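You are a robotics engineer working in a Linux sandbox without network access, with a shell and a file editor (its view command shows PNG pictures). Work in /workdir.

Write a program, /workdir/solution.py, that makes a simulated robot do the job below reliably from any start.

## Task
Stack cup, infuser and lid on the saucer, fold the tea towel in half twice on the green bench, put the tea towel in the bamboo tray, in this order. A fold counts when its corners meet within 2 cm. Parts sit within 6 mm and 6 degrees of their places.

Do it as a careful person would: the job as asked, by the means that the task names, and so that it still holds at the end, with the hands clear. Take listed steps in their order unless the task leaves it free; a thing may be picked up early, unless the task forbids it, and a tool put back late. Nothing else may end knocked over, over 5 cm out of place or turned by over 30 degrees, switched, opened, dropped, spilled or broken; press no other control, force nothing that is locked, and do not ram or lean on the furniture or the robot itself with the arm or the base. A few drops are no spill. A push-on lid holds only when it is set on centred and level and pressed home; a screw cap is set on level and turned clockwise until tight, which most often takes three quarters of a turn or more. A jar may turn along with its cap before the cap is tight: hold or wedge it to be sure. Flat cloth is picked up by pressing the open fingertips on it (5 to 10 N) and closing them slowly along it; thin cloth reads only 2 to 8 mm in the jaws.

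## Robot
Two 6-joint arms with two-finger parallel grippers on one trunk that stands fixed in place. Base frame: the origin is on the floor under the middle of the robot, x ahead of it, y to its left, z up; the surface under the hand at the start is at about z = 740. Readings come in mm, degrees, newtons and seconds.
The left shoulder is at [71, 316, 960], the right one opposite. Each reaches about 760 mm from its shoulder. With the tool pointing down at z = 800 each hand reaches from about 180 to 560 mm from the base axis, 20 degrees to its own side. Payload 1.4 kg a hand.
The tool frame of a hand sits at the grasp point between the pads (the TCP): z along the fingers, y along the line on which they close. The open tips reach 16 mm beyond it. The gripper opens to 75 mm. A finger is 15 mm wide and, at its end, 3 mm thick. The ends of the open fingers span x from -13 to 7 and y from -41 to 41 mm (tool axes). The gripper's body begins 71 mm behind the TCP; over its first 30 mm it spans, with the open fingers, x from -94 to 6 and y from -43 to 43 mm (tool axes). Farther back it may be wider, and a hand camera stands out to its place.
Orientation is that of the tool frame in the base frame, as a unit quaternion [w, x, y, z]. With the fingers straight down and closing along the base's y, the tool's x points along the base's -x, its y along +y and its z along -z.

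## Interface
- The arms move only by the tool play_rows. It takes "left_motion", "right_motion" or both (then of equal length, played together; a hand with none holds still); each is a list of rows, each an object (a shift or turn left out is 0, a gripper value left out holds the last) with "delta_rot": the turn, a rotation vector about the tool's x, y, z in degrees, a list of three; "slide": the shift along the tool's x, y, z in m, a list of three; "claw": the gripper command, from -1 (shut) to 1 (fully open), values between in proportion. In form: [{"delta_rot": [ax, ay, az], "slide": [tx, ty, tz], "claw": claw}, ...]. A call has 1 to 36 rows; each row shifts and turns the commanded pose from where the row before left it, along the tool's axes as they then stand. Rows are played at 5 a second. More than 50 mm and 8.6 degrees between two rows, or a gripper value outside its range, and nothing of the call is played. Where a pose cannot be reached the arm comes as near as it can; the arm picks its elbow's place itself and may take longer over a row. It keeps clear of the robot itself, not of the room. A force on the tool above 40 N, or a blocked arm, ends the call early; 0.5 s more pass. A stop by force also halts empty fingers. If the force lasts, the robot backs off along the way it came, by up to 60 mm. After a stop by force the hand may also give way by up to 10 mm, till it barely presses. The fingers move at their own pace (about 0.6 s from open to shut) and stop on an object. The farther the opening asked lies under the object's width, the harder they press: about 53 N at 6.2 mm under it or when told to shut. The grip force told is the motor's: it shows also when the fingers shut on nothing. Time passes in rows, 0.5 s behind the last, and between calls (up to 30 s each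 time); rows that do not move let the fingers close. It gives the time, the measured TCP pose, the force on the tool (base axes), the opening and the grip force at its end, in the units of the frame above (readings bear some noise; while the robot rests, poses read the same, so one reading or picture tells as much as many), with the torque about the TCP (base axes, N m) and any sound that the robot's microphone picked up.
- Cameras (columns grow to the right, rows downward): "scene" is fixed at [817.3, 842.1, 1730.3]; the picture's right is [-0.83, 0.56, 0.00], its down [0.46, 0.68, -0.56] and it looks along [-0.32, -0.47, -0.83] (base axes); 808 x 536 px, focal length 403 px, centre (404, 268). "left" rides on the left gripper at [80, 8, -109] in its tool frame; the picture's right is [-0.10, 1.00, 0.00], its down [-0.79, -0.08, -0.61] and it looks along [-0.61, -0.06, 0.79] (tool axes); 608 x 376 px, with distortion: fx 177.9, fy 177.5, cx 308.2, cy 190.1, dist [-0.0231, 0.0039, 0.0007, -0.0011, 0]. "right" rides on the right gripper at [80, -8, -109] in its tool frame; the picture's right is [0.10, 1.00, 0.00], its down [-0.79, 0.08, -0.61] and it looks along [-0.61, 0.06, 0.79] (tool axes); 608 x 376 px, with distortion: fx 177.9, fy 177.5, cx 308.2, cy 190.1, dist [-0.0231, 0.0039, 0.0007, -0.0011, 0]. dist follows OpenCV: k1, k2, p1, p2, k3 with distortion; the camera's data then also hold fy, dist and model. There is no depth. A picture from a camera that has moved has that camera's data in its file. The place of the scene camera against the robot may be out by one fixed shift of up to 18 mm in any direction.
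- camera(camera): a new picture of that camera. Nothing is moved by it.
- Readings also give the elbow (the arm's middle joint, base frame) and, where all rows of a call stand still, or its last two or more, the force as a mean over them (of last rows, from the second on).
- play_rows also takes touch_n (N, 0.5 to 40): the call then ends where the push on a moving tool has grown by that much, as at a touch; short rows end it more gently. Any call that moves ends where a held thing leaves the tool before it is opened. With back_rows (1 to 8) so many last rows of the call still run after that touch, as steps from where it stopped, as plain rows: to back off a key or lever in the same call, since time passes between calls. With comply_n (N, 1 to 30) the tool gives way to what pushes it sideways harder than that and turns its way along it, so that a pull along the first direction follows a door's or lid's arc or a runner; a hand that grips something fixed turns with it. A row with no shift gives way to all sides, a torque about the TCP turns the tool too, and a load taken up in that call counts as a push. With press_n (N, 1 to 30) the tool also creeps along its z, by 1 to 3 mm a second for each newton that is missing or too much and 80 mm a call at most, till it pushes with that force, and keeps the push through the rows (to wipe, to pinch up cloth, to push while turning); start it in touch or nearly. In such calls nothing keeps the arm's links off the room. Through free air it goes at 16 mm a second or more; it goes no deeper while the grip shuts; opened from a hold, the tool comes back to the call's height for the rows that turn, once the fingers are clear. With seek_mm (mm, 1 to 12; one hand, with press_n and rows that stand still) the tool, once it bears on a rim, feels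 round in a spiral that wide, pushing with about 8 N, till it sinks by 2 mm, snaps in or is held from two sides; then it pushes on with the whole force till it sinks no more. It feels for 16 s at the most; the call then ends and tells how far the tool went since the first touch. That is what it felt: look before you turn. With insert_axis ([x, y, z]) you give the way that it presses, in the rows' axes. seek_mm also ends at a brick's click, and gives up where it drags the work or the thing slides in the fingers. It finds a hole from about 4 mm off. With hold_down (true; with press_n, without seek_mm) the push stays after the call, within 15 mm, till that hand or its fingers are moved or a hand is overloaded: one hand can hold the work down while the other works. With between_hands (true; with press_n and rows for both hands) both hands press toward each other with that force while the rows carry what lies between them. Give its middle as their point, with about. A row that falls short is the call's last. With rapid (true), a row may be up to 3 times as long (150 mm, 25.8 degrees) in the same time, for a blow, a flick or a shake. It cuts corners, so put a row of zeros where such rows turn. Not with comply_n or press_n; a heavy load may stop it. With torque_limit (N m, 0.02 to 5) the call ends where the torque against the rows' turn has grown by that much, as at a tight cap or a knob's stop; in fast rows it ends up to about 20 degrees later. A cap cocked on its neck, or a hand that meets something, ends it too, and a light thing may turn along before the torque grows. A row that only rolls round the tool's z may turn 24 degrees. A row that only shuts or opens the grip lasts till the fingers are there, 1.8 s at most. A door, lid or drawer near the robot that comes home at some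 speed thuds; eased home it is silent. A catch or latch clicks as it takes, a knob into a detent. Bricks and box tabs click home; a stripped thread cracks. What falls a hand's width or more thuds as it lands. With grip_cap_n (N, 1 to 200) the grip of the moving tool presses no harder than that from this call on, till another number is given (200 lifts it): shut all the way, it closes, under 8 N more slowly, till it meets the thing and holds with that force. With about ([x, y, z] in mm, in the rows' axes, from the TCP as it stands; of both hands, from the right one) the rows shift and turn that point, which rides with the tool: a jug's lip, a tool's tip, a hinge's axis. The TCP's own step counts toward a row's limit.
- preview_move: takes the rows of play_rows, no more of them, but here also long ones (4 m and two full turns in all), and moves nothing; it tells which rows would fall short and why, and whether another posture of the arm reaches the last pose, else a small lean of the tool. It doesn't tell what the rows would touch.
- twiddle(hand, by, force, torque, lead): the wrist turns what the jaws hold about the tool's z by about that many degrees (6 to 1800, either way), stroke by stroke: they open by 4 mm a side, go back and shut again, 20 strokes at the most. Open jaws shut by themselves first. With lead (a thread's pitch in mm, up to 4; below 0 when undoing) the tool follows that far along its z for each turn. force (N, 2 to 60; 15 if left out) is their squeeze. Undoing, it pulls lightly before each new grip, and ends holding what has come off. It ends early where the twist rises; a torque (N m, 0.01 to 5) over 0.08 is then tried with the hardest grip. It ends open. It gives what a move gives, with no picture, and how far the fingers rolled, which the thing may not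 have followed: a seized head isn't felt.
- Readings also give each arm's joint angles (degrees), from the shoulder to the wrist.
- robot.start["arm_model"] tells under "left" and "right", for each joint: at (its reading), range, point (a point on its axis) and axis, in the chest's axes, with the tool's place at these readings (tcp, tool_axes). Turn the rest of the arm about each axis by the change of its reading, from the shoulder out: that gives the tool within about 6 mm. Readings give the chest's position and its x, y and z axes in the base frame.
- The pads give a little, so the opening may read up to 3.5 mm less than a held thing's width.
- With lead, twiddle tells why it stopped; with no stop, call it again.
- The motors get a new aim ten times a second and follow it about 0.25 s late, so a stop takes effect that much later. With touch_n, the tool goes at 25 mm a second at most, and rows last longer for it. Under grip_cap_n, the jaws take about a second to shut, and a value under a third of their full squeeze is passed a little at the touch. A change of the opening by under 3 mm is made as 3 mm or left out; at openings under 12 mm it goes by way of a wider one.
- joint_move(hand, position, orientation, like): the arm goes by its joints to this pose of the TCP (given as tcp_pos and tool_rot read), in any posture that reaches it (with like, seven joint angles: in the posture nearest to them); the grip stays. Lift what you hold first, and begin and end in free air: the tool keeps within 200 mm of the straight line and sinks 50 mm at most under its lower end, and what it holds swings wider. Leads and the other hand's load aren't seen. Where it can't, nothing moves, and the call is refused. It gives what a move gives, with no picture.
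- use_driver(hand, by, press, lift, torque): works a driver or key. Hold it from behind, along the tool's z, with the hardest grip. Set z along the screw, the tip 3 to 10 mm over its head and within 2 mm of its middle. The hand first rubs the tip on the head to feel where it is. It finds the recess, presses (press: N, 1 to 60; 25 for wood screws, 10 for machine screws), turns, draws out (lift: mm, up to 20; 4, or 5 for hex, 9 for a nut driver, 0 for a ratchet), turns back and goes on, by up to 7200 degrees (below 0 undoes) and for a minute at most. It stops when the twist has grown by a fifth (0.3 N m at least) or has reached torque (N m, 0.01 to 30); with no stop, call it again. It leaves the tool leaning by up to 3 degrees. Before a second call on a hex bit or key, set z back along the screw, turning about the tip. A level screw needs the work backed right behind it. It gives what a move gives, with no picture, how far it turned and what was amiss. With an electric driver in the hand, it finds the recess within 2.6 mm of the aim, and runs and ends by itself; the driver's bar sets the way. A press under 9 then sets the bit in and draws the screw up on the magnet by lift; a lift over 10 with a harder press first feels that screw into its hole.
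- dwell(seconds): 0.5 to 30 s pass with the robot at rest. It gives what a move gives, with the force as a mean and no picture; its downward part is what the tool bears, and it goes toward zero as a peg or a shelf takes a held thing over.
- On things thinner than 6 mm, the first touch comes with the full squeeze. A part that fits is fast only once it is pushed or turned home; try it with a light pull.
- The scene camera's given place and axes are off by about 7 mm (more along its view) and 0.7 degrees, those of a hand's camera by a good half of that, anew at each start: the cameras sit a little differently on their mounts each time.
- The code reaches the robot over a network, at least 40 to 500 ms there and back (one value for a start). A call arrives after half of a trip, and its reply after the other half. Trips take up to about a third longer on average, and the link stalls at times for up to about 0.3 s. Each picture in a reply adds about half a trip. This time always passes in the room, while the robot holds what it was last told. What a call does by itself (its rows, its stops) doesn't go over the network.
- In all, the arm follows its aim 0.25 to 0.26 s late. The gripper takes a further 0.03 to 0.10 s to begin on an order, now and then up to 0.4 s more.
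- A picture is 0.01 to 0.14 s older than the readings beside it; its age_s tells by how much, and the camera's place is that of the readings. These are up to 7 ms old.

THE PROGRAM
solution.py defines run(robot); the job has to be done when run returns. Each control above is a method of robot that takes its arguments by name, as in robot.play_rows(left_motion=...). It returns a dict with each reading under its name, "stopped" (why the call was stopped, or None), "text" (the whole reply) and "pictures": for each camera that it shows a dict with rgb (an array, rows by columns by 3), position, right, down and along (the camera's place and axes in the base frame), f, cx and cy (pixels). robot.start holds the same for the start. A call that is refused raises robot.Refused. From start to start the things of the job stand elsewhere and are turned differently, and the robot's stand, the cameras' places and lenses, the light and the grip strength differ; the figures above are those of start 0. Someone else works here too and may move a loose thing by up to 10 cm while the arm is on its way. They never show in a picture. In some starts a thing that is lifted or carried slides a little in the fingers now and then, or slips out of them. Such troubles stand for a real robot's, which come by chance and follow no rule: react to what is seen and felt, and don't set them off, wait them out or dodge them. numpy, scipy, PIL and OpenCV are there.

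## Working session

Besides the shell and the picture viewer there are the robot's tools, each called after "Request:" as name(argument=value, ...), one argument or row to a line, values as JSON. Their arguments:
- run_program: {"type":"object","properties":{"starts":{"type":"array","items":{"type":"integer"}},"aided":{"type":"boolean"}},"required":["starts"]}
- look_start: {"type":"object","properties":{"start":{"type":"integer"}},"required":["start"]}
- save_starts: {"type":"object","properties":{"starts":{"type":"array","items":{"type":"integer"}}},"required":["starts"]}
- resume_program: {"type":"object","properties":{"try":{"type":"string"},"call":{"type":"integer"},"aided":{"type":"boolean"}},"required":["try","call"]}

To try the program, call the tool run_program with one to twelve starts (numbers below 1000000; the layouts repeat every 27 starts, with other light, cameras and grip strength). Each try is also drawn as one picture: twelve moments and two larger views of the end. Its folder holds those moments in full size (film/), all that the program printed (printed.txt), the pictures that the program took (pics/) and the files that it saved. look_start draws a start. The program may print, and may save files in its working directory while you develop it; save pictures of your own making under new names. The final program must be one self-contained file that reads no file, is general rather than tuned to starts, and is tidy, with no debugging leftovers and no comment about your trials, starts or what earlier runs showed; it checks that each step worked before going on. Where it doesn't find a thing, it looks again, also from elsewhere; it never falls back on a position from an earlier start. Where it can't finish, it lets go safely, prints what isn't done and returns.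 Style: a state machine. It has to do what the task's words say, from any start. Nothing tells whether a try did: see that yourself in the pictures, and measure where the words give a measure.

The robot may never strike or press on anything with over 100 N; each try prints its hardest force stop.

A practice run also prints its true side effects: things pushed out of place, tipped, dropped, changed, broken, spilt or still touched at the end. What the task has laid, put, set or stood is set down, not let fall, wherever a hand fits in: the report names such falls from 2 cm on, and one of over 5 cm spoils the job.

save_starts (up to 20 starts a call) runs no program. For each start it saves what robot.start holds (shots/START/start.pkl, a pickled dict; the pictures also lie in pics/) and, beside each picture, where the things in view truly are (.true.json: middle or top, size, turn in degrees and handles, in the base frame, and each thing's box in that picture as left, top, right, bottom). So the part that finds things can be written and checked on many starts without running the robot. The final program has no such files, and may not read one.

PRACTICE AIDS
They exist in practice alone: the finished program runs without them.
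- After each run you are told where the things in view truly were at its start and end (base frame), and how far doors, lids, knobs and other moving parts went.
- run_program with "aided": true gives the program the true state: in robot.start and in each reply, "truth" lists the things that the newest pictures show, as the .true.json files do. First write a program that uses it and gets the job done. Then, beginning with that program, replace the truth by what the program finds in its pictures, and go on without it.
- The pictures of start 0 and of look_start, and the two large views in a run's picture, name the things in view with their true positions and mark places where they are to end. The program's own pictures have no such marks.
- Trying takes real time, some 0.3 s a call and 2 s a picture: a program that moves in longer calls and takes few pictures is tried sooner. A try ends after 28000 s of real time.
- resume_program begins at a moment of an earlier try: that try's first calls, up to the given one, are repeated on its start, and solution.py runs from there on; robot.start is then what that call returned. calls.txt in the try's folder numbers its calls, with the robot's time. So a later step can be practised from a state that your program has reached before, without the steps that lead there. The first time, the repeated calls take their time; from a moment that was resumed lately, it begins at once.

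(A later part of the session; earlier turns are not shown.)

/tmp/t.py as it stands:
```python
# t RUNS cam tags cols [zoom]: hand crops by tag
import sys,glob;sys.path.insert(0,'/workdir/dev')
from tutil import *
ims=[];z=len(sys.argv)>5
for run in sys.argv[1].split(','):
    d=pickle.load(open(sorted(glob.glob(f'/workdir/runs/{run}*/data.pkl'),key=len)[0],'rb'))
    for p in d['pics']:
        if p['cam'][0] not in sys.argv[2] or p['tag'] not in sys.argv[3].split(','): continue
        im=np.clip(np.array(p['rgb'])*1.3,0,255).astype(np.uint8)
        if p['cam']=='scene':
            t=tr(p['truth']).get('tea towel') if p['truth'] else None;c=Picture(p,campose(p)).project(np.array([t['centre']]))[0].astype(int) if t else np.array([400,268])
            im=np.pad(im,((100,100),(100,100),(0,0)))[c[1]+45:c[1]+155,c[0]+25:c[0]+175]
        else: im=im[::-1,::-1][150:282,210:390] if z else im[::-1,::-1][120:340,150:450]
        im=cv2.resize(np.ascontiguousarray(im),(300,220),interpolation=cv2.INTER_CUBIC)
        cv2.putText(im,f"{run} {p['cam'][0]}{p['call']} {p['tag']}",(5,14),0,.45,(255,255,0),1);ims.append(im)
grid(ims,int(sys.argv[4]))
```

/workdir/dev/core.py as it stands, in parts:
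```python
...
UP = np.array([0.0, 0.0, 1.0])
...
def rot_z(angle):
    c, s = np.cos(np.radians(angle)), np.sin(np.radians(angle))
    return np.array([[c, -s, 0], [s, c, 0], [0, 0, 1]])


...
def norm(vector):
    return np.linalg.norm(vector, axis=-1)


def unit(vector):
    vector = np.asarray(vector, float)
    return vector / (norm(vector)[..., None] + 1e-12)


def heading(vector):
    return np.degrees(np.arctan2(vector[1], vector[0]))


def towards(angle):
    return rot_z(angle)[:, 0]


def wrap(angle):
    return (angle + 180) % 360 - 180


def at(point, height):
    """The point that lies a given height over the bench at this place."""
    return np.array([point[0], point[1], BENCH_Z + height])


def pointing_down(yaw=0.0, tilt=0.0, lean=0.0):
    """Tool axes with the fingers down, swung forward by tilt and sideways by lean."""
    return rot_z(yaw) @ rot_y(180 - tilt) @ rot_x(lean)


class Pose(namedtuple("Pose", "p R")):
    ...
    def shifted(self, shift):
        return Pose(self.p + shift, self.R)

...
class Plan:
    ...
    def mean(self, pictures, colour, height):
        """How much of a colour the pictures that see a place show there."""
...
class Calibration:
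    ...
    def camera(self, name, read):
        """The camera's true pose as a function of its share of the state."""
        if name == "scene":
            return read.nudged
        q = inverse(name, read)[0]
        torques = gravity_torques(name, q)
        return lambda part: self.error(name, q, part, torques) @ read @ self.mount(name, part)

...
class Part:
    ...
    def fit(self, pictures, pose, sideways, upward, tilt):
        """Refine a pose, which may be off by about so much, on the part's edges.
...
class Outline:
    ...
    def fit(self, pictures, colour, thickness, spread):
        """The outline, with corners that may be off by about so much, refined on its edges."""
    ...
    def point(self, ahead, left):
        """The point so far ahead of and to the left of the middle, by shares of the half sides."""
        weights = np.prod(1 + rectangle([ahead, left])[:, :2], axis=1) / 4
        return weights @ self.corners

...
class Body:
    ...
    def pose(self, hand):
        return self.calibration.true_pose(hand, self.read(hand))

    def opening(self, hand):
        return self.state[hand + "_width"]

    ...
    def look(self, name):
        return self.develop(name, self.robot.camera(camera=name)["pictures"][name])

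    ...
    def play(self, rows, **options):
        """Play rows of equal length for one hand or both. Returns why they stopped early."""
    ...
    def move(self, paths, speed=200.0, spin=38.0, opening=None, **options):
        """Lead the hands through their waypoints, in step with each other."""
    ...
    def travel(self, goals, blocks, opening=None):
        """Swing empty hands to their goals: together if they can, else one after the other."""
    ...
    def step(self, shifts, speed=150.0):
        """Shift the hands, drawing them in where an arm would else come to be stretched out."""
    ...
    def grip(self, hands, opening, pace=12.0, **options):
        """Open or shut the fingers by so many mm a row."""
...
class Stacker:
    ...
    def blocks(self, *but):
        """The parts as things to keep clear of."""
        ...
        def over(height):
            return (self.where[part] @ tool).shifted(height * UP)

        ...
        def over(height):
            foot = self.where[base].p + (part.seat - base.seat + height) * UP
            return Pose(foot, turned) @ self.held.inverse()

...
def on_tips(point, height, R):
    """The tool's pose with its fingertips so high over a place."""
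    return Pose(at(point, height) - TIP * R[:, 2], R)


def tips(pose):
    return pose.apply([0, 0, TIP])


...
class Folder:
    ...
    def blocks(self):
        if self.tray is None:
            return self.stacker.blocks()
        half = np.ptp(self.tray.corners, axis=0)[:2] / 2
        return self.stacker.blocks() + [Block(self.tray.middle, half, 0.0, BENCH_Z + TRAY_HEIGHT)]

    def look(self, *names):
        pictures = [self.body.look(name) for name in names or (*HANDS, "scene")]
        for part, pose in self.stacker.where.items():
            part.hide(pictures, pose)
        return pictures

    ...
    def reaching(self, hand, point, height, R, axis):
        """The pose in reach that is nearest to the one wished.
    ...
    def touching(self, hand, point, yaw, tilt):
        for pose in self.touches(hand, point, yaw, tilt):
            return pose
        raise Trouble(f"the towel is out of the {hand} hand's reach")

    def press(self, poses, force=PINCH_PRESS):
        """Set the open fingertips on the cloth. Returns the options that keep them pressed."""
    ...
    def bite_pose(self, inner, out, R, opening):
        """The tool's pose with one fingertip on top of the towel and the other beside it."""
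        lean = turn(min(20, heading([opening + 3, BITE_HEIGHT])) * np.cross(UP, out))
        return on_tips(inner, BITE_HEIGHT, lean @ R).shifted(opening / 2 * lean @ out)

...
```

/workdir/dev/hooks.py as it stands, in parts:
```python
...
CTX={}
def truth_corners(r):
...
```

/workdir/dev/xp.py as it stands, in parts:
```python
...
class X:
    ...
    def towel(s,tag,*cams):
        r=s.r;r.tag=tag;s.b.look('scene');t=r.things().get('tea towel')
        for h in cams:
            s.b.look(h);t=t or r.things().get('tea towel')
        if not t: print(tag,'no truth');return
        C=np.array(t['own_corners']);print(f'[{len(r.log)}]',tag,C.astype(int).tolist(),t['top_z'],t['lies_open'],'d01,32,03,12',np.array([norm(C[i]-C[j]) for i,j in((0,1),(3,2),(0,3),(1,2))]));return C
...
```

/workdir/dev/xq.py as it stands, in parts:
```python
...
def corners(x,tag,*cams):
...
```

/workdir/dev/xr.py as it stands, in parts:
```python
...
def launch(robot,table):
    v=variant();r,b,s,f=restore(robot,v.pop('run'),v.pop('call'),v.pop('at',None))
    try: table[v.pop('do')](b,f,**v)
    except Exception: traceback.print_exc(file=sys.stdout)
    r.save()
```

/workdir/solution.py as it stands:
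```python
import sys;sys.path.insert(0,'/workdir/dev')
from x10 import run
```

View /tmp/a.png

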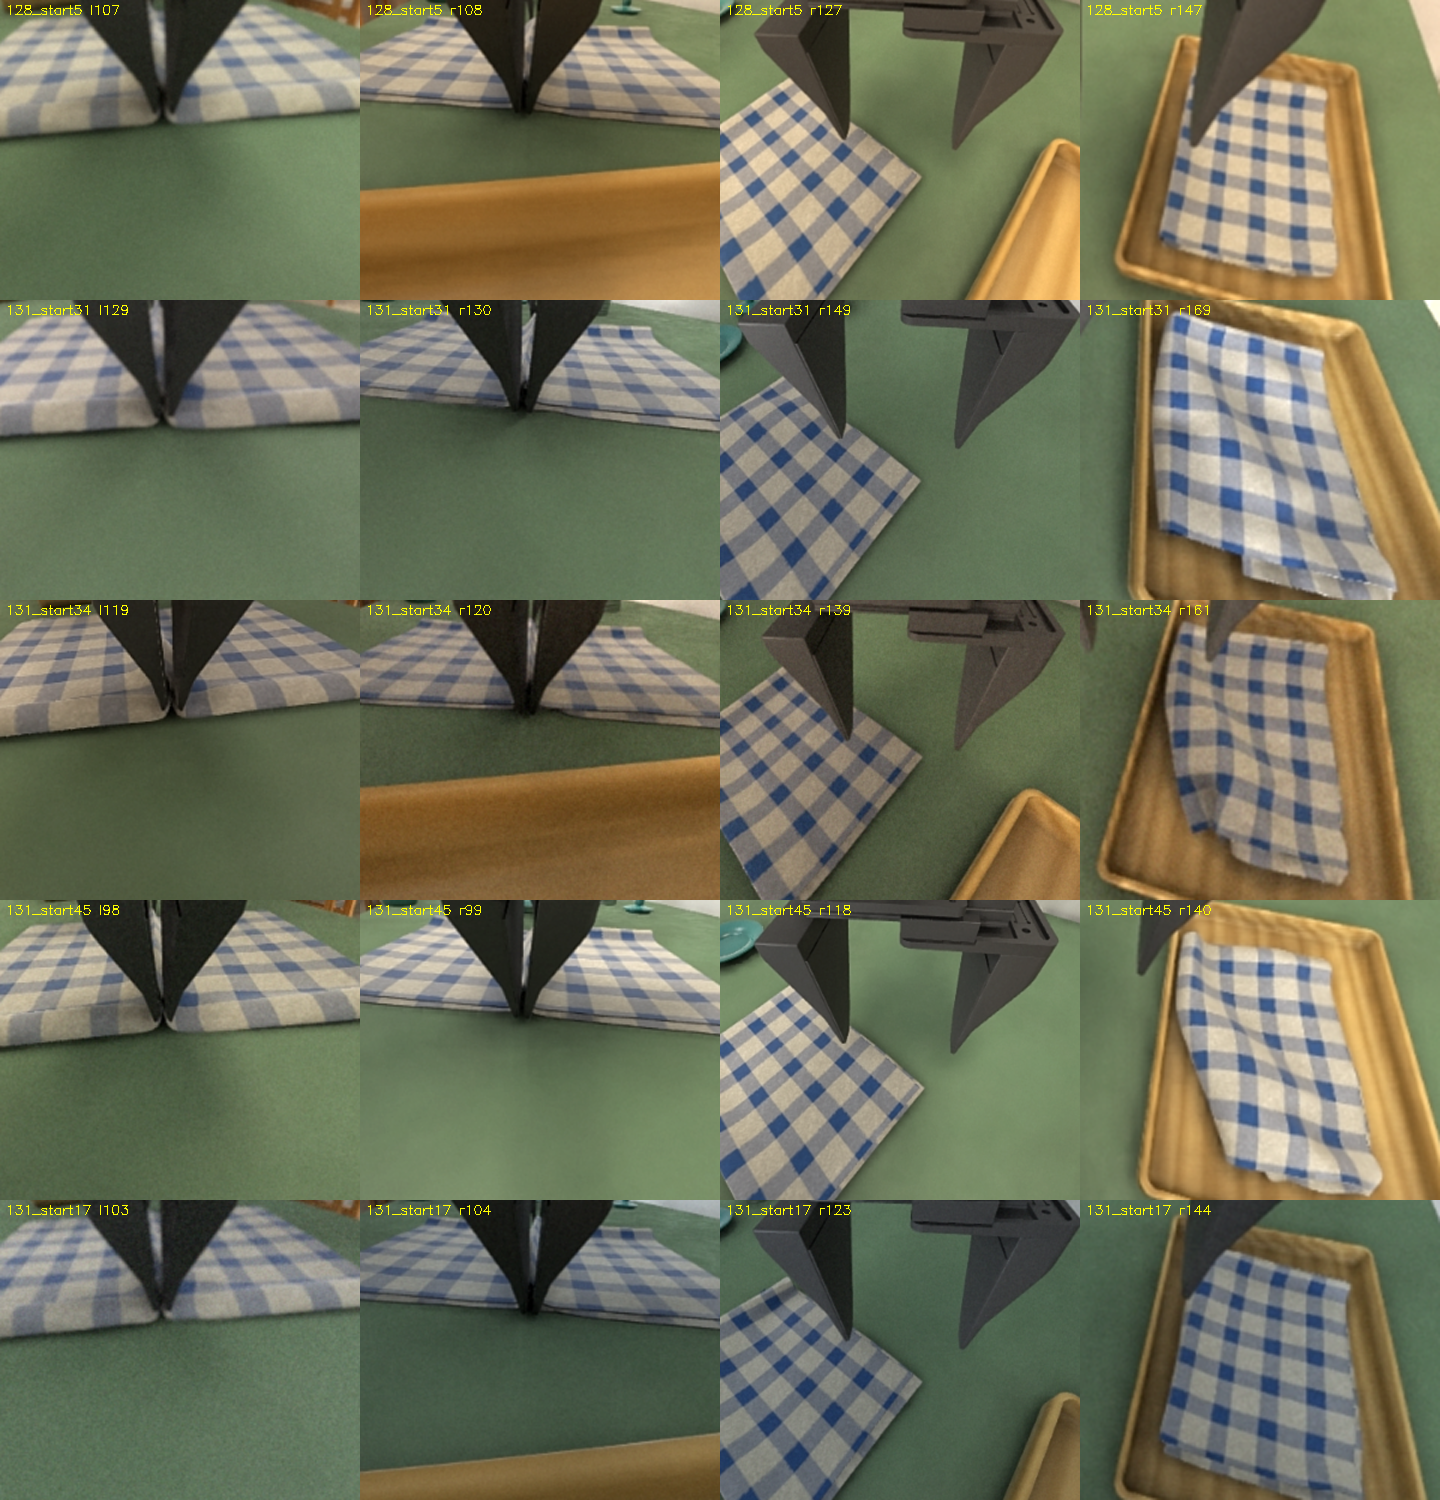

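```bash
cd /workdir
cat src/a_geometry.py | sed -n 1,208p; cat src/d_outlines.py
```

```text
"""Stack a tea set on its saucer, fold a tea towel twice and lay it in the tray.

All lengths are in mm and all angles in degrees. The arms' readings are off by some degrees,
so every picture also refines a model of those errors against the edges of the bench, and all
planning is done in the corrected frame.
"""
from collections import Counter, namedtuple
from itertools import product

import cv2
import numpy as np
from scipy.ndimage import gaussian_filter1d, uniform_filter1d
from scipy.spatial.transform import Rotation

HANDS = ("left", "right")
UP = np.array([0.0, 0.0, 1.0])
BENCH_Z = 740.0
BENCH_HALF = np.array([350.0, 600.0])


# ---------------------------------------------------------------------------- geometry

def rot_x(angle):
    c, s = np.cos(np.radians(angle)), np.sin(np.radians(angle))
    return np.array([[1, 0, 0], [0, c, -s], [0, s, c]])


def rot_y(angle):
    c, s = np.cos(np.radians(angle)), np.sin(np.radians(angle))
    return np.array([[c, 0, s], [0, 1, 0], [-s, 0, c]])


def rot_z(angle):
    c, s = np.cos(np.radians(angle)), np.sin(np.radians(angle))
    return np.array([[c, -s, 0], [s, c, 0], [0, 0, 1]])


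def turn(vector):
    """Rotation matrix of a rotation vector."""
    return cv2.Rodrigues(np.radians(np.asarray(vector, float)))[0]


def turn_of(matrix):
    """Rotation vector of a rotation matrix."""
    return Rotation.from_matrix(matrix).as_rotvec(degrees=True)


def norm(vector):
    return np.linalg.norm(vector, axis=-1)


def unit(vector):
    vector = np.asarray(vector, float)
    return vector / (norm(vector)[..., None] + 1e-12)


def heading(vector):
    return np.degrees(np.arctan2(vector[1], vector[0]))


def towards(angle):
    return rot_z(angle)[:, 0]


def wrap(angle):
    return (angle + 180) % 360 - 180


def at(point, height):
    """The point that lies a given height over the bench at this place."""
    return np.array([point[0], point[1], BENCH_Z + height])


def pointing_down(yaw=0.0, tilt=0.0, lean=0.0):
    """Tool axes with the fingers down, swung forward by tilt and sideways by lean."""
    return rot_z(yaw) @ rot_y(180 - tilt) @ rot_x(lean)


class Pose(namedtuple("Pose", "p R")):
    def __matmul__(self, other):
        return Pose(self.p + self.R @ other.p, self.R @ other.R)

    def inverse(self):
        return Pose(-self.R.T @ self.p, self.R.T)

    def apply(self, points):
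        return np.asarray(points, float) @ self.R.T + self.p

    def shifted(self, shift):
        return Pose(self.p + shift, self.R)

    def nudged(self, twist):
        return Pose(self.p + twist[:3], turn(twist[3:6]) @ self.R)

    def twist_to(self, other):
        return np.r_[other.p - self.p, turn_of(other.R @ self.R.T)]


def jacobian(function, x, step=1e-3):
    value = function(x)
    columns = [(function(x + step * e) - value) / step for e in np.eye(len(x))]
    return value, np.array(columns).T


def robust_fit(residuals, start, mean, prior, scale, rounds=4):
    """Minimise Cauchy-weighted residuals under a Gaussian prior (given as information).

    Returns the optimum and the information that the residuals add there."""
    x = np.array(start, float)
    r, J = jacobian(residuals, x)
    for _ in range(rounds):
        weight = 1 / (1 + (r / scale) ** 2) / max(1.0, scale)
        information = J.T @ (J * weight[:, None])
        x = x - np.linalg.solve(information + prior, J.T @ (weight * r) + prior @ (x - mean))
        r = residuals(x)
    return x, information


# ---------------------------------------------------------------------------- the arms

SIDE = {"left": 1.0, "right": -1.0}
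SHOULDER = {hand: np.array([60.0, 300.0 * side, 960.0]) for hand, side in SIDE.items()}
UPPER_ARM, FOREARM, WRIST = 264.0, np.array([-60.0, 0.0, 245.0]), 74.0
TOOL = np.array([44.0, 0.0, 166.3])
JOINT_LOW = np.array([-148.0, -88.0, 2.0, -88.0, 2.0, -118.0])
JOINT_HIGH = np.array([173.0, 118.0, 175.0, 88.0, 178.0, 118.0])
TIP = 16.0
FULL_OPENING = 75.0
CAMERA_MOUNT = {
    hand: Pose(np.array([80.0, 7.9 * side, -109.5]),
               rot_z(-90 + 5.6 * side) @ rot_x(37.76) @ rot_z(179.9))
    for hand, side in SIDE.items()}
FINGER_BALLS = np.array([[-2, 2, 8, 8], [-9, 4, -12, 15], [-18, 10, -36, 22], [-26, 12, -55, 26]])
HAND_BALLS = np.array([[88, 0, -119, 20], [52, 0, -119, 12], [18, 0, -119, 14], [-44, 0, -122, 36],
                       [-20, 18, -84, 30], [-20, -18, -84, 30], [-68, 18, -84, 30],
                       [-68, -18, -84, 30]])
TOOL_BALLS = 2 * len(FINGER_BALLS) + len(HAND_BALLS)


def forward(hand, q):
    """The tool's pose and a point and axis for each joint."""
    sign = -SIDE[hand]
    R = rot_z(sign * q[0])
    p = SHOULDER[hand]
    points, axes = [p], [sign * UP]
    for link, angle in (([20.0, 0, 0], q[1]), ([0, 0, UPPER_ARM], q[2]), (FOREARM, q[3])):
        p, R = p + R @ link, R @ rot_y(angle)
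        points.append(p)
        axes.append(R[:, 1])
    p = p + WRIST * R[:, 2]
    R = R @ rot_x(sign * (q[4] - 90))
    points += [p, p]
    axes += [sign * R[:, 0], sign * R[:, 2]]
    R = R @ rot_z(sign * q[5])
    return Pose(p + R @ TOOL, R), np.array(points), np.array(axes)


def inverse(hand, pose):
    """Joint angles for a tool pose, and by how far the pose lies beyond the arm's length."""
    sign = -SIDE[hand]
    wrist = pose.p - pose.R @ TOOL - SHOULDER[hand]
    azimuth = heading(wrist)
    A = rot_z(-azimuth) @ pose.R
    swing = np.degrees(np.arcsin(np.clip(-A[1, 2], -1, 1)))
    pitch = np.degrees(np.arctan2(A[0, 2], A[2, 2])) % 360
    roll = heading(((rot_y(pitch) @ rot_x(swing)).T @ A)[:, 0])
    out = norm(wrist[:2]) - 20 - WRIST * np.sin(np.radians(pitch))
    rise = wrist[2] - WRIST * np.cos(np.radians(pitch))
    fore, span = norm(FOREARM), np.hypot(out, rise)
    cosine = (span ** 2 - UPPER_ARM ** 2 - fore ** 2) / (2 * UPPER_ARM * fore)
    bend = np.arccos(np.clip(cosine, -1, 1))
    shoulder = np.degrees(np.arctan2(out, rise)
                          - np.arctan2(fore * np.sin(bend), UPPER_ARM + fore * np.cos(bend)))
    elbow = np.degrees(bend + np.arctan2(-FOREARM[0], FOREARM[2]))
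    q = [sign * azimuth, shoulder, elbow, pitch - shoulder - elbow, 90 + sign * swing, sign * roll]
    return np.array(q), span - UPPER_ARM - fore


def in_reach(hand, pose, spare=12.0):
    """Whether the arm can take this pose with some length, and a few degrees, to spare."""
    q, beyond = inverse(hand, pose)
    return beyond < -spare and (q > JOINT_LOW + 6).all() and (q < JOINT_HIGH - 6).all()


def bearing(hand, point):
    return heading(point[:2] - SHOULDER[hand][:2])


def balls(hand, pose, opening):
    """Balls (x, y, z, radius) that cover the fingers, the hand and the arm, in this order."""
    _, points, axes = forward(hand, inverse(hand, pose)[0])
    finger = FINGER_BALLS + [0, opening / 2, 0, 0]
    local = np.vstack([finger, finger * [1, -1, 1, 1], HAND_BALLS])
    steps = np.linspace(0, 1, 5)[:, None]
    arm = np.vstack([points[4] + 70 * SIDE[hand] * axes[4], points[4],
                     points[3] + steps * (points[2] - points[3]),
                     points[2] + steps * (points[1] - points[2])])
    radii = np.r_[local[:, 3], 38, 40, 45, 45, 50, 60, 60, 60, 45, 42, 42, 45]
    return np.c_[np.vstack([pose.apply(local[:, :3]), arm]), radii]


def gravity_torques(hand, q):
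    """What the links' weight asks of the four middle joints, in N m."""
    tool, points, axes = forward(hand, q)
    centres = np.array([*((points[1:4] + points[2:5]) / 2), points[4] + 54 * tool.R[:, 2]])
    weights = 9.81e-3 * np.array([1.24, 0.85, 0.46, 1.1])
    arms = np.array([weights[j:] @ (centres[j:] - points[j + 1]) for j in range(4)])
    return arms[:, 0] * axes[1:5, 1] - arms[:, 1] * axes[1:5, 0]


# ---------------------------------------------------------------------------- the towel and the tray

CHECK_PERIOD = 39.5
TRAY_HEIGHT, TRAY_FLOOR = 30.0, 5.0


class Outline:
    """A flat thing with four corners: near right, far right, far left, near left."""

    def __init__(self, corners):
        self.corners = corners
        self.middle = corners.mean(0)
        self.depths = norm(corners[[1, 2]] - corners[[0, 3]])
        self.widths = norm(corners[[3, 2]] - corners[[0, 1]])
        self.size = np.array([self.depths.mean(), self.widths.mean()])
        self.ahead = unit(np.cross(corners[2] + corners[3] - corners[0] - corners[1], UP)
                          + corners[1] + corners[2] - corners[0] - corners[3])
        self.yaw = heading(self.ahead)

    @classmethod
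    def find(cls, pictures, bench, colour, thickness, mark=None):
        """The largest patch of a colour on the bench, if need be near pixels of a second one."""
        plan = Plan(bench.p, BENCH_HALF - 4, 4.0)
        patch = plan.mean(pictures, colour, thickness / 2) > 0.5
        if mark:
            marks = cv2.blur(plan.mean(pictures, mark, thickness / 2), (13, 13))
            patch &= marks > 0.12
        patch = cv2.morphologyEx(patch.astype(np.uint8), cv2.MORPH_CLOSE, np.ones((3, 3)))
        patch = cv2.morphologyEx(patch, cv2.MORPH_OPEN, np.ones((7, 7)))
        _, labels, stats, _ = cv2.connectedComponentsWithStats(patch)
        areas = stats[1:, cv2.CC_STAT_AREA] * plan.cell ** 2
        if not (areas > 8000).any():
            return None
        box = cv2.boxPoints(cv2.minAreaRect(
            plan.xy[labels == 1 + np.argmax(areas)].astype(np.float32)))
        order = np.argsort([wrap(heading(corner - box.mean(0))) for corner in box])
        corners = np.array([at(corner, 0) for corner in box[order]])
        turns = [cls(np.roll(corners, k, axis=0)) for k in range(4)]
        return min(turns, key=lambda turned: abs(turned.yaw)).fit(pictures, colour, thickness, 12)

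    def fit(self, pictures, colour, thickness, spread):
        """The outline, with corners that may be off by about so much, refined on its edges."""
        steps = np.linspace(0.08, 0.92, 22)[:, None, None]
        shares = ((1 - steps) * np.eye(4) + steps * np.roll(np.eye(4), 1, axis=1)).reshape(-1, 4)
        sides = np.tile(np.roll(self.corners, -1, axis=0) - self.corners, (len(steps), 1))

        def moved(shifts):
            return self.corners + np.c_[shifts.reshape(4, 2), np.zeros(4)]

        def rim(picture, shifts):
            points = shares @ moved(shifts)
            averted = np.cross(sides, picture.pose.p - points)[:, 2] > 0
            return points + thickness * averted[:, None] * UP

        def residuals(shifts):
            return np.concatenate([
                ((picture.project(rim(picture, shifts)[rows]) - pixels) * normal).sum(1)
                for picture, (rows, pixels, normal) in zip(pictures, found)])

        shifts = np.zeros(8)
        for reach, scale in ((8, 3.0), (5, 1.5), (3, 1.0)):
            found = [picture.edges(rim(picture, shifts), rim(picture, shifts) + unit(sides), reach,
                                   getattr(picture, colour)) for picture in pictures]
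            if sum(len(edges[0]) for edges in found) < 15:
                break
            shifts = robust_fit(residuals, shifts, 0, np.eye(8) / spread ** 2, scale)[0]
        return Outline(moved(shifts))

    def stays(self, pictures, height):
        """Whether the pictures show next to no bare bench within the outline."""
        inner = np.array([self.point(*shares[:2]) for shares in rectangle(1 - 28 / self.size)])
        points = np.vstack([outline(inner, 10.0)[0] + z * UP for z in (0, height)])
        bare = sum(picture.sees(points) * (sample(picture.green, picture.project(points)) - 0.5)
                   for picture in pictures)
        return np.sum(bare > 0.1) < 14

    def point(self, ahead, left):
        """The point so far ahead of and to the left of the middle, by shares of the half sides."""
        weights = np.prod(1 + rectangle([ahead, left])[:, :2], axis=1) / 4
        return weights @ self.corners

    def side(self, ahead, left):
        """A point of the right or left side, and the way inward from it."""
        return self.point(ahead, left), unit(self.point(ahead, -left) - self.point(ahead, left))


def cross_section(picture, origin, inward):
    """Look across the towel's side near a point of it.

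    Returns how far inward of that point the side lies, and how far inward of the side the
    check of the top layer is at its lightest, which is None where too little is in view."""
    depths = np.arange(-35.0, 100.0)
    grid = origin + np.arange(-40, 40, 2)[:, None, None] * np.cross(inward, UP) + depths[:, None] * inward
    pixels = picture.project(grid + 2 * UP)
    rgb, clear = sample(picture.rgb, pixels), sample(picture.clear, pixels) > 0.99
    inside = rgb[clear & (depths > 20)]
    if len(inside) < 300 or clear[:, abs(depths) < 25].sum(0).min() < 6:
        raise Trouble("the towel's side is not in view")
    neither_white_nor_blue = np.linalg.svd(inside, full_matrices=False)[2][2]
    bench = (clear * (rgb @ neither_white_nor_blue)).sum(0) / (clear.sum(0) + 1e-6)
    bench /= np.median(bench[10:20])
    border = 18 + np.argmax(bench[18:] < 0.5)
    edge = depths[border - 8] - 0.5 + bench[border - 8:border + 8].sum()
    weights = np.clip(np.minimum(depths - edge - 12, edge + 66 - depths), 0, 8)
    rows = clear[:, weights > 0].all(1)
    if rows.sum() < 8:
        return edge, None
    angles = 2 * np.pi * (depths - edge) / CHECK_PERIOD
    waves = np.c_[np.cos(angles), np.sin(angles), np.ones(len(depths)), depths] * weights[:, None]
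    wave = np.linalg.lstsq(waves, weights * rgb[rows, :, 0].mean(0), rcond=None)[0]
    return edge, heading(wave) / 360 * CHECK_PERIOD
```

```bash
cd /workdir; cat > dev/x11.py <<'E'
from xr import *
note=hooks.note
def cam(*c):
    for k in c: hooks.CTX['rec'].camera(camera=k)
def closeup(b,f,pt,tag,yaw=-45,h=70):
    p=on_tips(at(pt,0)+45*towards(yaw+180)*0,h,pointing_down(yaw,0));p=p.shifted(-55*towards(yaw))
    b.travel({'right':p},f.blocks(),74);note('!'+tag);cam('right')
def tug(b,f,d=50,h=5,F=12,run=45,lift=8,floor=5,op=40):
    hand='right';k=np.argmax(f.towel.corners@[1,1,0]);c=f.towel.corners[k];out=towards(f.tray.yaw+35)
    core.BITE_HEIGHT=h
    R=f.touching(hand,c,heading(out)-90,0).R
    bp=lambda inner,w:f.bite_pose(inner,out,R,w).shifted(floor*UP)
    b.travel({hand:bp(c-d*out,d+14).shifted(75*UP)},f.blocks(),d+14)
    c=f.towel.fit(f.look(hand),'cloth',10.0,4.0).corners[k];inner=c-d*out;note('closed corner',c,f.towel.corners[k])
    pr=f.press({hand:bp(inner,d+14).shifted(2*UP)},F)
    for _ in range(5):
        widths=np.linspace(b.opening(hand),0,1+max(2,int(b.opening(hand)/4)))
        poses=[bp(inner,max(w,6)) for w in widths]
        if not b.play({hand:list(map(row,poses,poses[1:],widths[1:]))+[{}]*2},**pr): break
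    note('!BIT2',b.opening(hand));cam('right')
    p=b.pose(hand);b.move({hand:[p.shifted(lift*UP)]},speed=40);p=b.pose(hand)
    for n in (1,2,3):
        b.move({hand:[p.shifted(n*run/3*out)]},speed=50);note('!tug',tips(b.pose(hand)),b.opening(hand))
    b.grip([hand],op,8.0);last=b.pose(hand)
    b.move({hand:[last.shifted(-50*last.R[:,2]),last.shifted(120*UP)]},speed=120);note('!END2');cam('right')
def go(b,f,st,tg={},**over):
    for k,v in over.items(): assert hasattr(core,k),k;setattr(core,k,v)
    for s in st.split():
        if s=='tug': tug(b,f,**tg)
        elif s=='cu':
            C,_=hooks.truth_corners(hooks.CTX['rec']);closeup(b,f,C.mean(0),'cu',-70)
        else: getattr(f,s)()
        if s=='survey': hooks.note('!FOUND',f.folds,f.towel)
def run(robot): launch(robot,globals())
E
printf "import sys;sys.path.insert(0,'/workdir/dev')\nfrom x11 import run\n" > solution.py
echo "dict(run='131_start17',call=118,do='go',st='bite put_in_tray cu survey tug cu survey')" > dev/queue.txt; grep -n "" runs/131_start17/calls.txt | sed -n 116,120p
```

```text
116:116 127.3 s camera
117:117 127.7 s camera
118:118 128.1 s camera
119:119 128.5 s camera
120:120 128.9 s preview_move
```

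Request:
resume_program(
  try="131_start17",
  call=118,
  aided=true,
)

```text
start 17: the program ran to its end; ended at 207 s after 63 calls; force stops 0; side effects: none; picture: runs/133_start17/film.png
truly, at the start (base frame, mm): saucer middle [460.0, 343.0, 748.0], turned -80.0 degrees; infuser cup middle [242.0, 377.0, 776.0], turned 62.0 degrees; steel infuser middle [599.0, 383.0, 769.0], turned 141.0 degrees; cup lid middle [731.0, 358.0, 755.0], turned 56.0 degrees; tea towel middle [378.0, -3.0, 741.0], its own corners [[230.0, -234.0, 741.0], [540.0, -228.0, 741.0], [529.0, 230.0, 741.0], [215.0, 221.0, 743.0]], 99% lying open; green bench top [545.0, 0.0, 740.0], turned -90.0 degrees; linen tray top [395.0, -370.0, 745.0], turned -90.0 degrees; bamboo tray middle [395.0, -370.0, 755.0], turned -90.0 degrees
truly, at the end (base frame, mm): saucer middle [460.0, 343.0, 748.0], turned -80.0 degrees; infuser cup middle [242.0, 377.0, 776.0], turned 62.0 degrees; steel infuser middle [599.0, 383.0, 769.0], turned 141.0 degrees; cup lid middle [731.0, 358.0, 755.0], turned 56.0 degrees; tea towel middle [379.0, -368.0, 755.0], its own corners [[335.0, -426.0, 746.0], [316.0, -441.0, 749.0], [306.0, -439.0, 746.0], [325.0, -424.0, 746.0]], 18% lying open; green bench top [545.0, 0.0, 740.0], turned -90.0 degrees; linen tray top [395.0, -370.0, 745.0], turned -90.0 degrees; bamboo tray middle [395.0, -370.0, 755.0], turned -90.0 degrees
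VARIANT dict(run='131_start17',call=118,do='go',st='bite put_in_tray cu survey tug cu survey')
[130 144] !BITTEN 3.60 || GAP 41.9 [[-7,2,-13],[14,-2,23],[-1,-1,2],[-5,2,-11]] at [458,-126,757] top 780.0
[139 162] !END || GAP 31.0 [[16,4,-2],[-6,-8,3],[-13,-3,1],[3,8,-2]] at [294,-438,748] top 772.0
[149 168] !FOUND 2 [397,-383] yaw -0.8 d[229,230] w[150,150] || GAP 31.0 [[16,4,-2],[-6,-8,3],[-13,-3,1],[3,8,-2]] at [294,-438,748] top 772.0
[158 187] !BIT2 4.80 || GAP 32.3 [[15,6,0],[-5,-9,2],[-14,-6,0],[4,9,0]] at [299,-440,746] top 782.0
[169 198] !END2 || GAP 31.8 [[14,7,-1],[-4,-9,2],[-14,-6,-1],[4,9,-1]] at [324,-433,747] top 784.0
[180 205] !FOUND 2 [400,-380] yaw 14.1 d[144,121] w[155,166] || GAP 31.8 [[14,7,-1],[-4,-9,2],[-14,-7,-1],[4,9,-1]] at [324,-433,747] top 786.0
```

```bash
cd /workdir; cat runs/133_start17/notes.txt | cut -c1-220; python3 /tmp/t.py 133 r cu,BIT2,END2 4
```

```text
[123 131] towel [411,-55] yaw 1.1 d[159,163] w[220,213] || GAP 19.0 [[-7,8,-2],[2,2,2],[3,-8,0],[2,-1,-1]] at [488,-156,743] top 768.0
[123 131] bite at [491.8,-162.0,740.0] [494.4,-162.4,740.0]
[129 139] pressed [-2.4,-1.1,-4.1]
[130 144] !BITTEN 3.60 || GAP 41.9 [[-7,2,-13],[14,-2,23],[-1,-1,2],[-5,2,-11]] at [458,-126,757] top 780.0
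[132 148] hang 3.60
[135 152] over 3.60
[136 157] laid 3.60
[137 159] !open || GAP 44.1 [[2,-2,-23],[4,-3,21],[-3,1,10],[-3,3,-7]] at [308,-431,771] top 792.0
[139 162] !END || GAP 31.0 [[16,4,-2],[-6,-8,3],[-13,-3,1],[3,8,-2]] at [294,-438,748] top 772.0
[142 164] !cu || GAP 31.0 [[16,4,-2],[-6,-8,3],[-13,-3,1],[3,8,-2]] at [294,-438,748] top 772.0
[149 168] tray [399,-371] yaw 0.1 d[299,299] w[224,225]
[149 168] towel [397,-383] yaw -0.8 d[229,230] w[150,150] || GAP 31.0 [[16,4,-2],[-6,-8,3],[-13,-3,1],[3,8,-2]] at [294,-438,748] top 772.0
[149 168] !FOUND 2 [397,-383] yaw -0.8 d[229,230] w[150,150] || GAP 31.0 [[16,4,-2],[-6,-8,3],[-13,-3,1],[3,8,-2]] at [294,-438,748] top 772.0
[153 172] closed corner [502.5,-310.6,740.0] [512.1,-310.7,740.0]
[157 178] pressed [-1.3,0.9,-3.7]
[158 187] !BIT2 4.80 || GAP 32.3 [[15,6,0],[-5,-9,2],[-14,-6,0],[4,9,0]] at [299,-440,746] top 782.0
[162 190] !tug [466.6,-329.8,747.7] 4.50 || GAP 30.5 [[14,6,-1],[-4,-9,3],[-14,-6,-1],[4,8,-1]] at [304,-440,747] top 782.0
[164 192] !tug [484.6,-320.8,748.1] 4.50 || GAP 30.5 [[14,6,-1],[-4,-9,3],[-14,-6,-1],[4,9,-1]] at [322,-433,747] top 782.0
[166 193] !tug [488.6,-316.2,747.7] 4.50 || GAP 30.9 [[14,7,-1],[-4,-9,3],[-14,-6,-1],[4,9,-1]] at [328,-431,747] top 782.0
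[169 198] !END2 || GAP 31.8 [[14,7,-1],[-4,-9,2],[-14,-6,-1],[4,9,-1]] at [324,-433,747] top 784.0
[173 201] !cu || GAP 31.8 [[14,7,-1],[-4,-9,2],[-14,-6,-1],[4,9,-1]] at [324,-433,747] top 812.0
[180 205] tray [399,-370] yaw 0.1 d[299,299] w[224,224]
[180 205] towel [400,-380] yaw 14.1 d[144,121] w[155,166] || GAP 31.8 [[14,7,-1],[-4,-9,2],[-14,-7,-1],[4,9,-1]] at [324,-433,747] top 786.0
[180 205] !FOUND 2 [400,-380] yaw 14.1 d[144,121] w[155,166] || GAP 31.8 [[14,7,-1],[-4,-9,2],[-14,-7,-1],[4,9,-1]] at [324,-433,747] top 786.0
```

View /tmp/a.png

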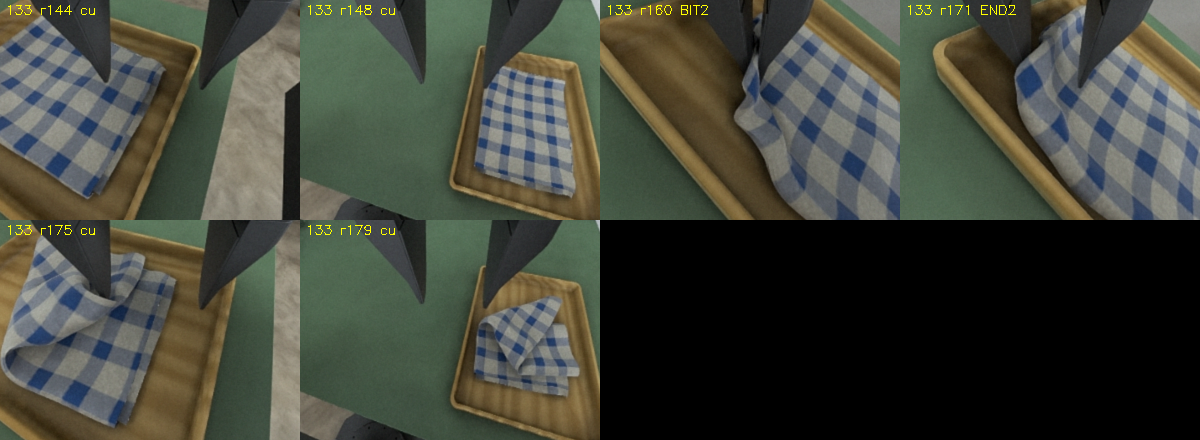

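View /workdir/runs/133_start17/film.png

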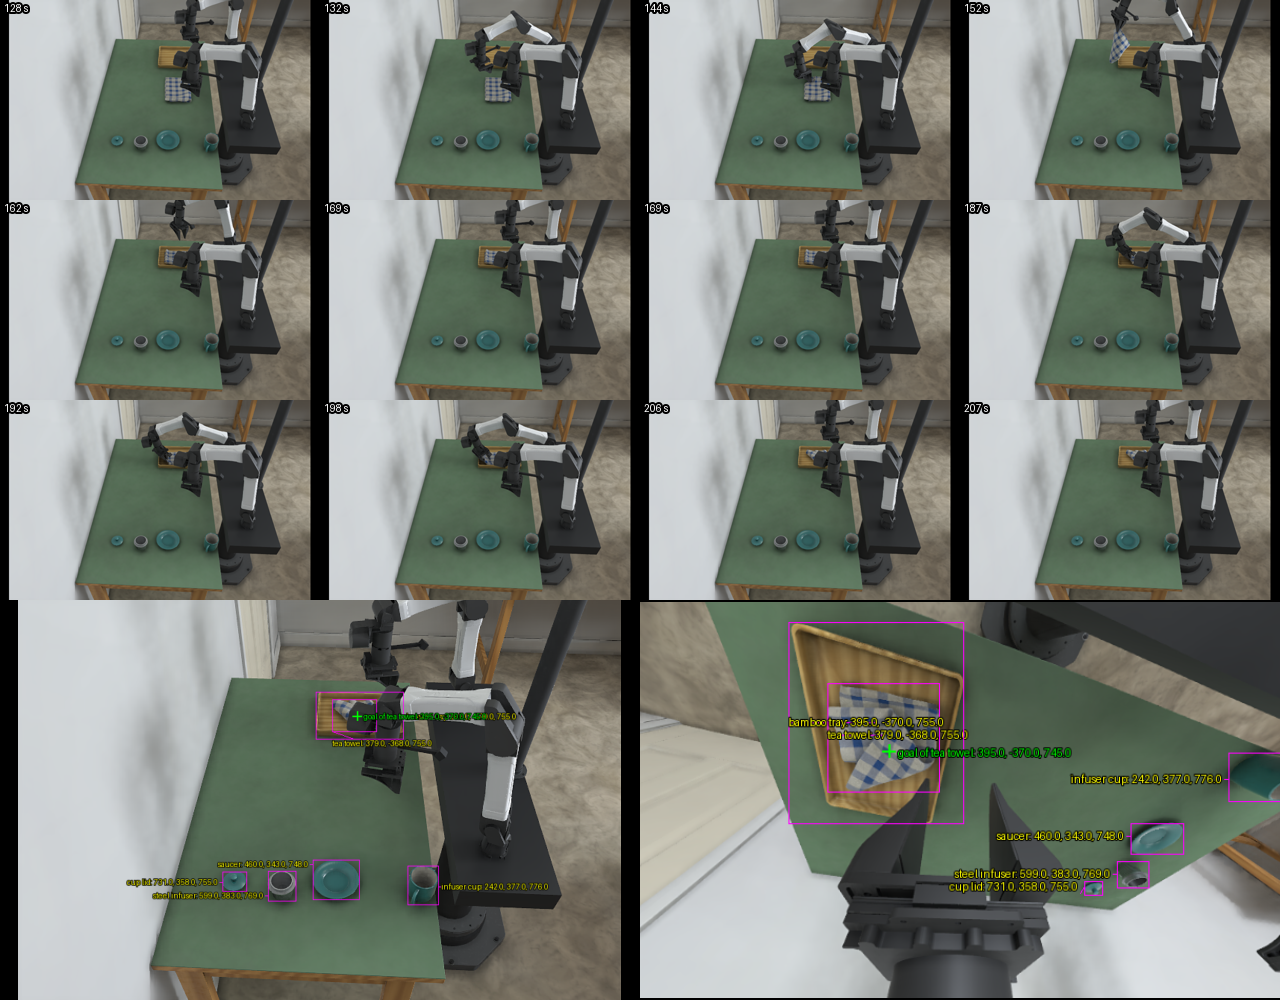

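```bash
cd /workdir
cat /tmp/s.py; python3 /tmp/s.py 133_start17 35 56 | cut -c1-260
```

```text
import sys,pickle,glob,numpy as np
for run in sys.argv[1].split(','):
    d=pickle.load(open(glob.glob(f'/workdir/runs/{run}/data.pkl')[0],'rb'))
    a,b=(map(int,sys.argv[2:4]) if len(sys.argv)>2 else (0,0))
    for i,(n,k,r,tag) in enumerate(d['log'],1):
        if n=='camera': continue
        if r.get('stopped') or a<=i<=b:
            if n=='preview_move': print(run,i,'preview',r['text'][:260].replace('\n',' '));continue
            print(run,i,tag,{h[0]:len(v) for h,v in k.items() if 'motion' in h},r['t'],r['stopped'],'| L',r['left_tcp_pos'],r['left_wrist_force'],r['left_joint angles'],'| R',r['right_tcp_pos'],r['right_wrist_force'],r['right_joint angles'])Traceback (most recent call last):
  File "/tmp/s.py", line 5, in <module>
    for i,(n,k,r,tag) in enumerate(d['log'],1):
          ^^^^^^^^^^^
TypeError: cannot unpack non-iterable NoneType object
```

```bash
cd /workdir; sed -i 's/for i,(n,k,r,tag) in enumerate(d\[.log.\],1):/for i,e in enumerate(d["log"],1):\n        if e is None: continue\n        n,k,r,tag=e/' /tmp/s.py; python3 /tmp/s.py 133_start17 157 172 | sed 's/| L.*| R/| R/' | cut -c1-260; python3 - <<'E'
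import pickle
d=pickle.load(open('/workdir/runs/133_start17/data.pkl','rb'))
for i in (166,167): print(d['log'][i][2]['text'][:600])
E
```

```text
133_start17 157 closed corner {'r': 6} 178.1 None | R [483.2, -319.7, 760.7] [-1.1, -1.7, 13.2] [-6.0, 57.6, 0.0, 70.1, 57.4, 92.8, 48.6]
133_start17 158 pressed {'r': 17} 187.1 None | R [459.3, -332.9, 761.5] [1.3, 0.3, 13.6] [-4.4, 67.0, 0.0, 54.9, 76.3, 102.5, 51.5]
133_start17 161 BIT2 {'r': 2} 188.9 None | R [458.3, -333.4, 763.7] [-4.9, 1.0, 4.6] [-4.4, 66.9, 0.0, 54.7, 76.9, 102.7, 51.8]
133_start17 162 BIT2 {'r': 2} 190.0 None | R [466.6, -327.1, 763.8] [-5.4, -0.4, 3.0] [-3.4, 70.7, 0.0, 47.4, 81.3, 102.8, 52.7]
133_start17 164 tug {'r': 2} 191.5 None | R [484.0, -318.1, 764.3] [0.0, -1.3, 3.3] [-2.2, 76.6, 0.0, 34.9, 87.1, 102.6, 53.6]
133_start17 166 tug {'r': 2} 193.0 None | R [487.8, -313.4, 763.9] [3.6, -1.4, 3.8] [-1.6, 79.0, 0.0, 30.0, 89.6, 102.5, 54.2]
133_start17 168 tug {'r': 6} 196.5 None | R [480.1, -317.6, 769.4] [1.0, -2.0, 6.1] [-1.8, 78.5, 0.0, 30.7, 91.3, 103.5, 53.9]
133_start17 169 tug {'r': 6} 197.5 None | R [483.7, -314.6, 769.7] [-3.5, -2.0, 3.6] [-1.7, 78.6, 0.0, 29.9, 91.1, 102.8, 54.1]
133_start17 172 preview every row is in reach
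taken
t: 196.5
left_tcp_pos: [306.9, 191.3, 975.6]
left_tool_rot: [-0.022, 0.089, 0.996, -0.011]
left_wrist_force: [0.1, -0.7, -0.2]
left_mean force: [0.54, 0.1, -0.08]
left_moment: [-0.01, 0.0, -0.02]
left_width: 47.7
left_grasp_force: 0.0
left_joint angles: [20.9, 10.7, 0.0, 94.3, 77.0, 88.1, 10.7]
left_elbow: [125.0, 274.9, 1219.0]
right_tcp_pos: [480.1, -317.6, 769.4]
right_tool_rot: [-0.108, 0.439, 0.874, -0.181]
right_wrist_force: [1.0, -2.0, 6.1]
right_mean force: [0.52, -2.4, 6.44]
right_moment: [-0.05, -0.05, 0.01]
right_width: 39.6
right_grasp_force: 0.0
right_joint angles: [-1.8, 78.5, 0.
```

```bash
cd /workdir; cat >> dev/x11.py <<'E'
def nip(b,f,k,out,d=50,h=5,F=12,side=90):
    hand='right';c=f.towel.corners[k] if isinstance(k,int) else f.towel.point(*k);core.BITE_HEIGHT=h
    R=f.touching(hand,c,heading(out)+side,0).R
    bp=lambda inner,w:f.bite_pose(inner,out,R,w)
    b.travel({hand:bp(c-d*out,d+14).shifted(75*UP)},f.blocks(),d+14)
    o=f.towel.fit(f.look(hand),'cloth',5.0,4.0);c=o.corners[k] if isinstance(k,int) else o.point(*k);inner=c-d*out;note('corner',c)
    pr=f.press({hand:bp(inner,d+14).shifted(2*UP)},F)
    for _ in range(5):
        widths=np.linspace(b.opening(hand),0,1+max(2,int(b.opening(hand)/4)))
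        poses=[bp(inner,max(w,6)) for w in widths]
        if not b.play({hand:list(map(row,poses,poses[1:],widths[1:]))+[{}]*2},**pr): break
    note('!BIT2',b.opening(hand));cam('right');f.nip=(inner,R,out)
def tow(b,f,h0=265,h3=350,a0=170,a3=170,H=48,L=160,goal=(88,-60),speed=110,peeks=3,op=36):
    hand='right';inner,R,out=f.nip
    P3=f.tray.middle+[*goal,0];P=[inner,inner+a0*towards(h0),P3-a3*towards(h3),P3]
    t=np.linspace(0,1,61)[:,None];C=(1-t)**3*P[0]+3*t*(1-t)**2*P[1]+3*t*t*(1-t)*P[2]+t**3*P[3]
    s=np.r_[0,np.cumsum(norm(np.diff(C,axis=0)))];rear=inner-L*out;path=[]
    for i,c in enumerate(C):
        u=unit(c-rear);rear=c-L*u
        if i%5==0:
            sp=rot_z(wrap(heading(u)-heading(out)));z=np.interp(s[i],[0,70,s[-1]-70,s[-1]],[14,H,H,16])
            path.append(f.reaching(hand,c,z,sp@R,np.cross(UP,u)))
    note('model heading',heading(u),s[-1])
    n=len(path)//peeks
    for i in range(peeks):
        st=b.move({hand:path[i*n:(i+1)*n if i<peeks-1 else None]},speed=speed);note('!tow',tips(b.pose(hand)),b.opening(hand),st);cam('left')
    b.grip([hand],op,8.0);last=b.pose(hand)
    b.step({hand:-50*last.R[:,2]});b.step({hand:110*UP});note('!END2');cam('right')
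def go2(b,f,k=0,a=-125,n={},t={}):
    nip(b,f,k,towards(f.towel.yaw+a),**n);tow(b,f,**t)
    b.travel({'right':on_tips(f.tray.middle+[-40,0,0],200,pointing_down(0))},f.blocks(),74);note('!cu');cam('right')
E
echo "dict(run='131_start17',call=118,do='go2')" > dev/queue.txt
```

```text
(no output)
```

Request:
resume_program(
  try="131_start17",
  call=118,
  aided=true,
)

```text
start 17: the program ran to its end; ended at 159 s after 29 calls; force stops 0; side effects: none; picture: runs/134_start17/film.png
truly, at the start (base frame, mm): saucer middle [460.0, 343.0, 748.0], turned -80.0 degrees; infuser cup middle [242.0, 377.0, 776.0], turned 62.0 degrees; steel infuser middle [599.0, 383.0, 769.0], turned 141.0 degrees; cup lid middle [731.0, 358.0, 755.0], turned 56.0 degrees; tea towel middle [378.0, -3.0, 741.0], its own corners [[230.0, -234.0, 741.0], [540.0, -228.0, 741.0], [529.0, 230.0, 741.0], [215.0, 221.0, 743.0]], 99% lying open; green bench top [545.0, 0.0, 740.0], turned -90.0 degrees; linen tray top [395.0, -370.0, 745.0], turned -90.0 degrees; bamboo tray middle [395.0, -370.0, 755.0], turned -90.0 degrees
truly, at the end (base frame, mm): saucer middle [460.0, 343.0, 748.0], turned -80.0 degrees; infuser cup middle [242.0, 377.0, 776.0], turned 62.0 degrees; steel infuser middle [599.0, 383.0, 769.0], turned 141.0 degrees; cup lid middle [731.0, 358.0, 755.0], turned 56.0 degrees; tea towel middle [430.0, -351.0, 754.0], its own corners [[481.0, -308.0, 746.0], [535.0, -317.0, 747.0], [528.0, -309.0, 746.0], [487.0, -304.0, 748.0]], 24% lying open; green bench top [545.0, 0.0, 740.0], turned -90.0 degrees; linen tray top [395.0, -370.0, 745.0], turned -90.0 degrees; bamboo tray middle [395.0, -370.0, 755.0], turned -90.0 degrees
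VARIANT dict(run='131_start17',call=118,do='go2')
[127 142] !BIT2 4.80 || GAP 19.3 [[-6,9,-2],[0,0,2],[3,-8,0],[2,-1,-1]] at [482,-158,743] top 766.0
[141 156] !END2 || GAP 54.8 [[-27,1,-1],[27,-7,0],[20,1,-1],[-21,5,1]] at [511,-309,747] top 795.0
```

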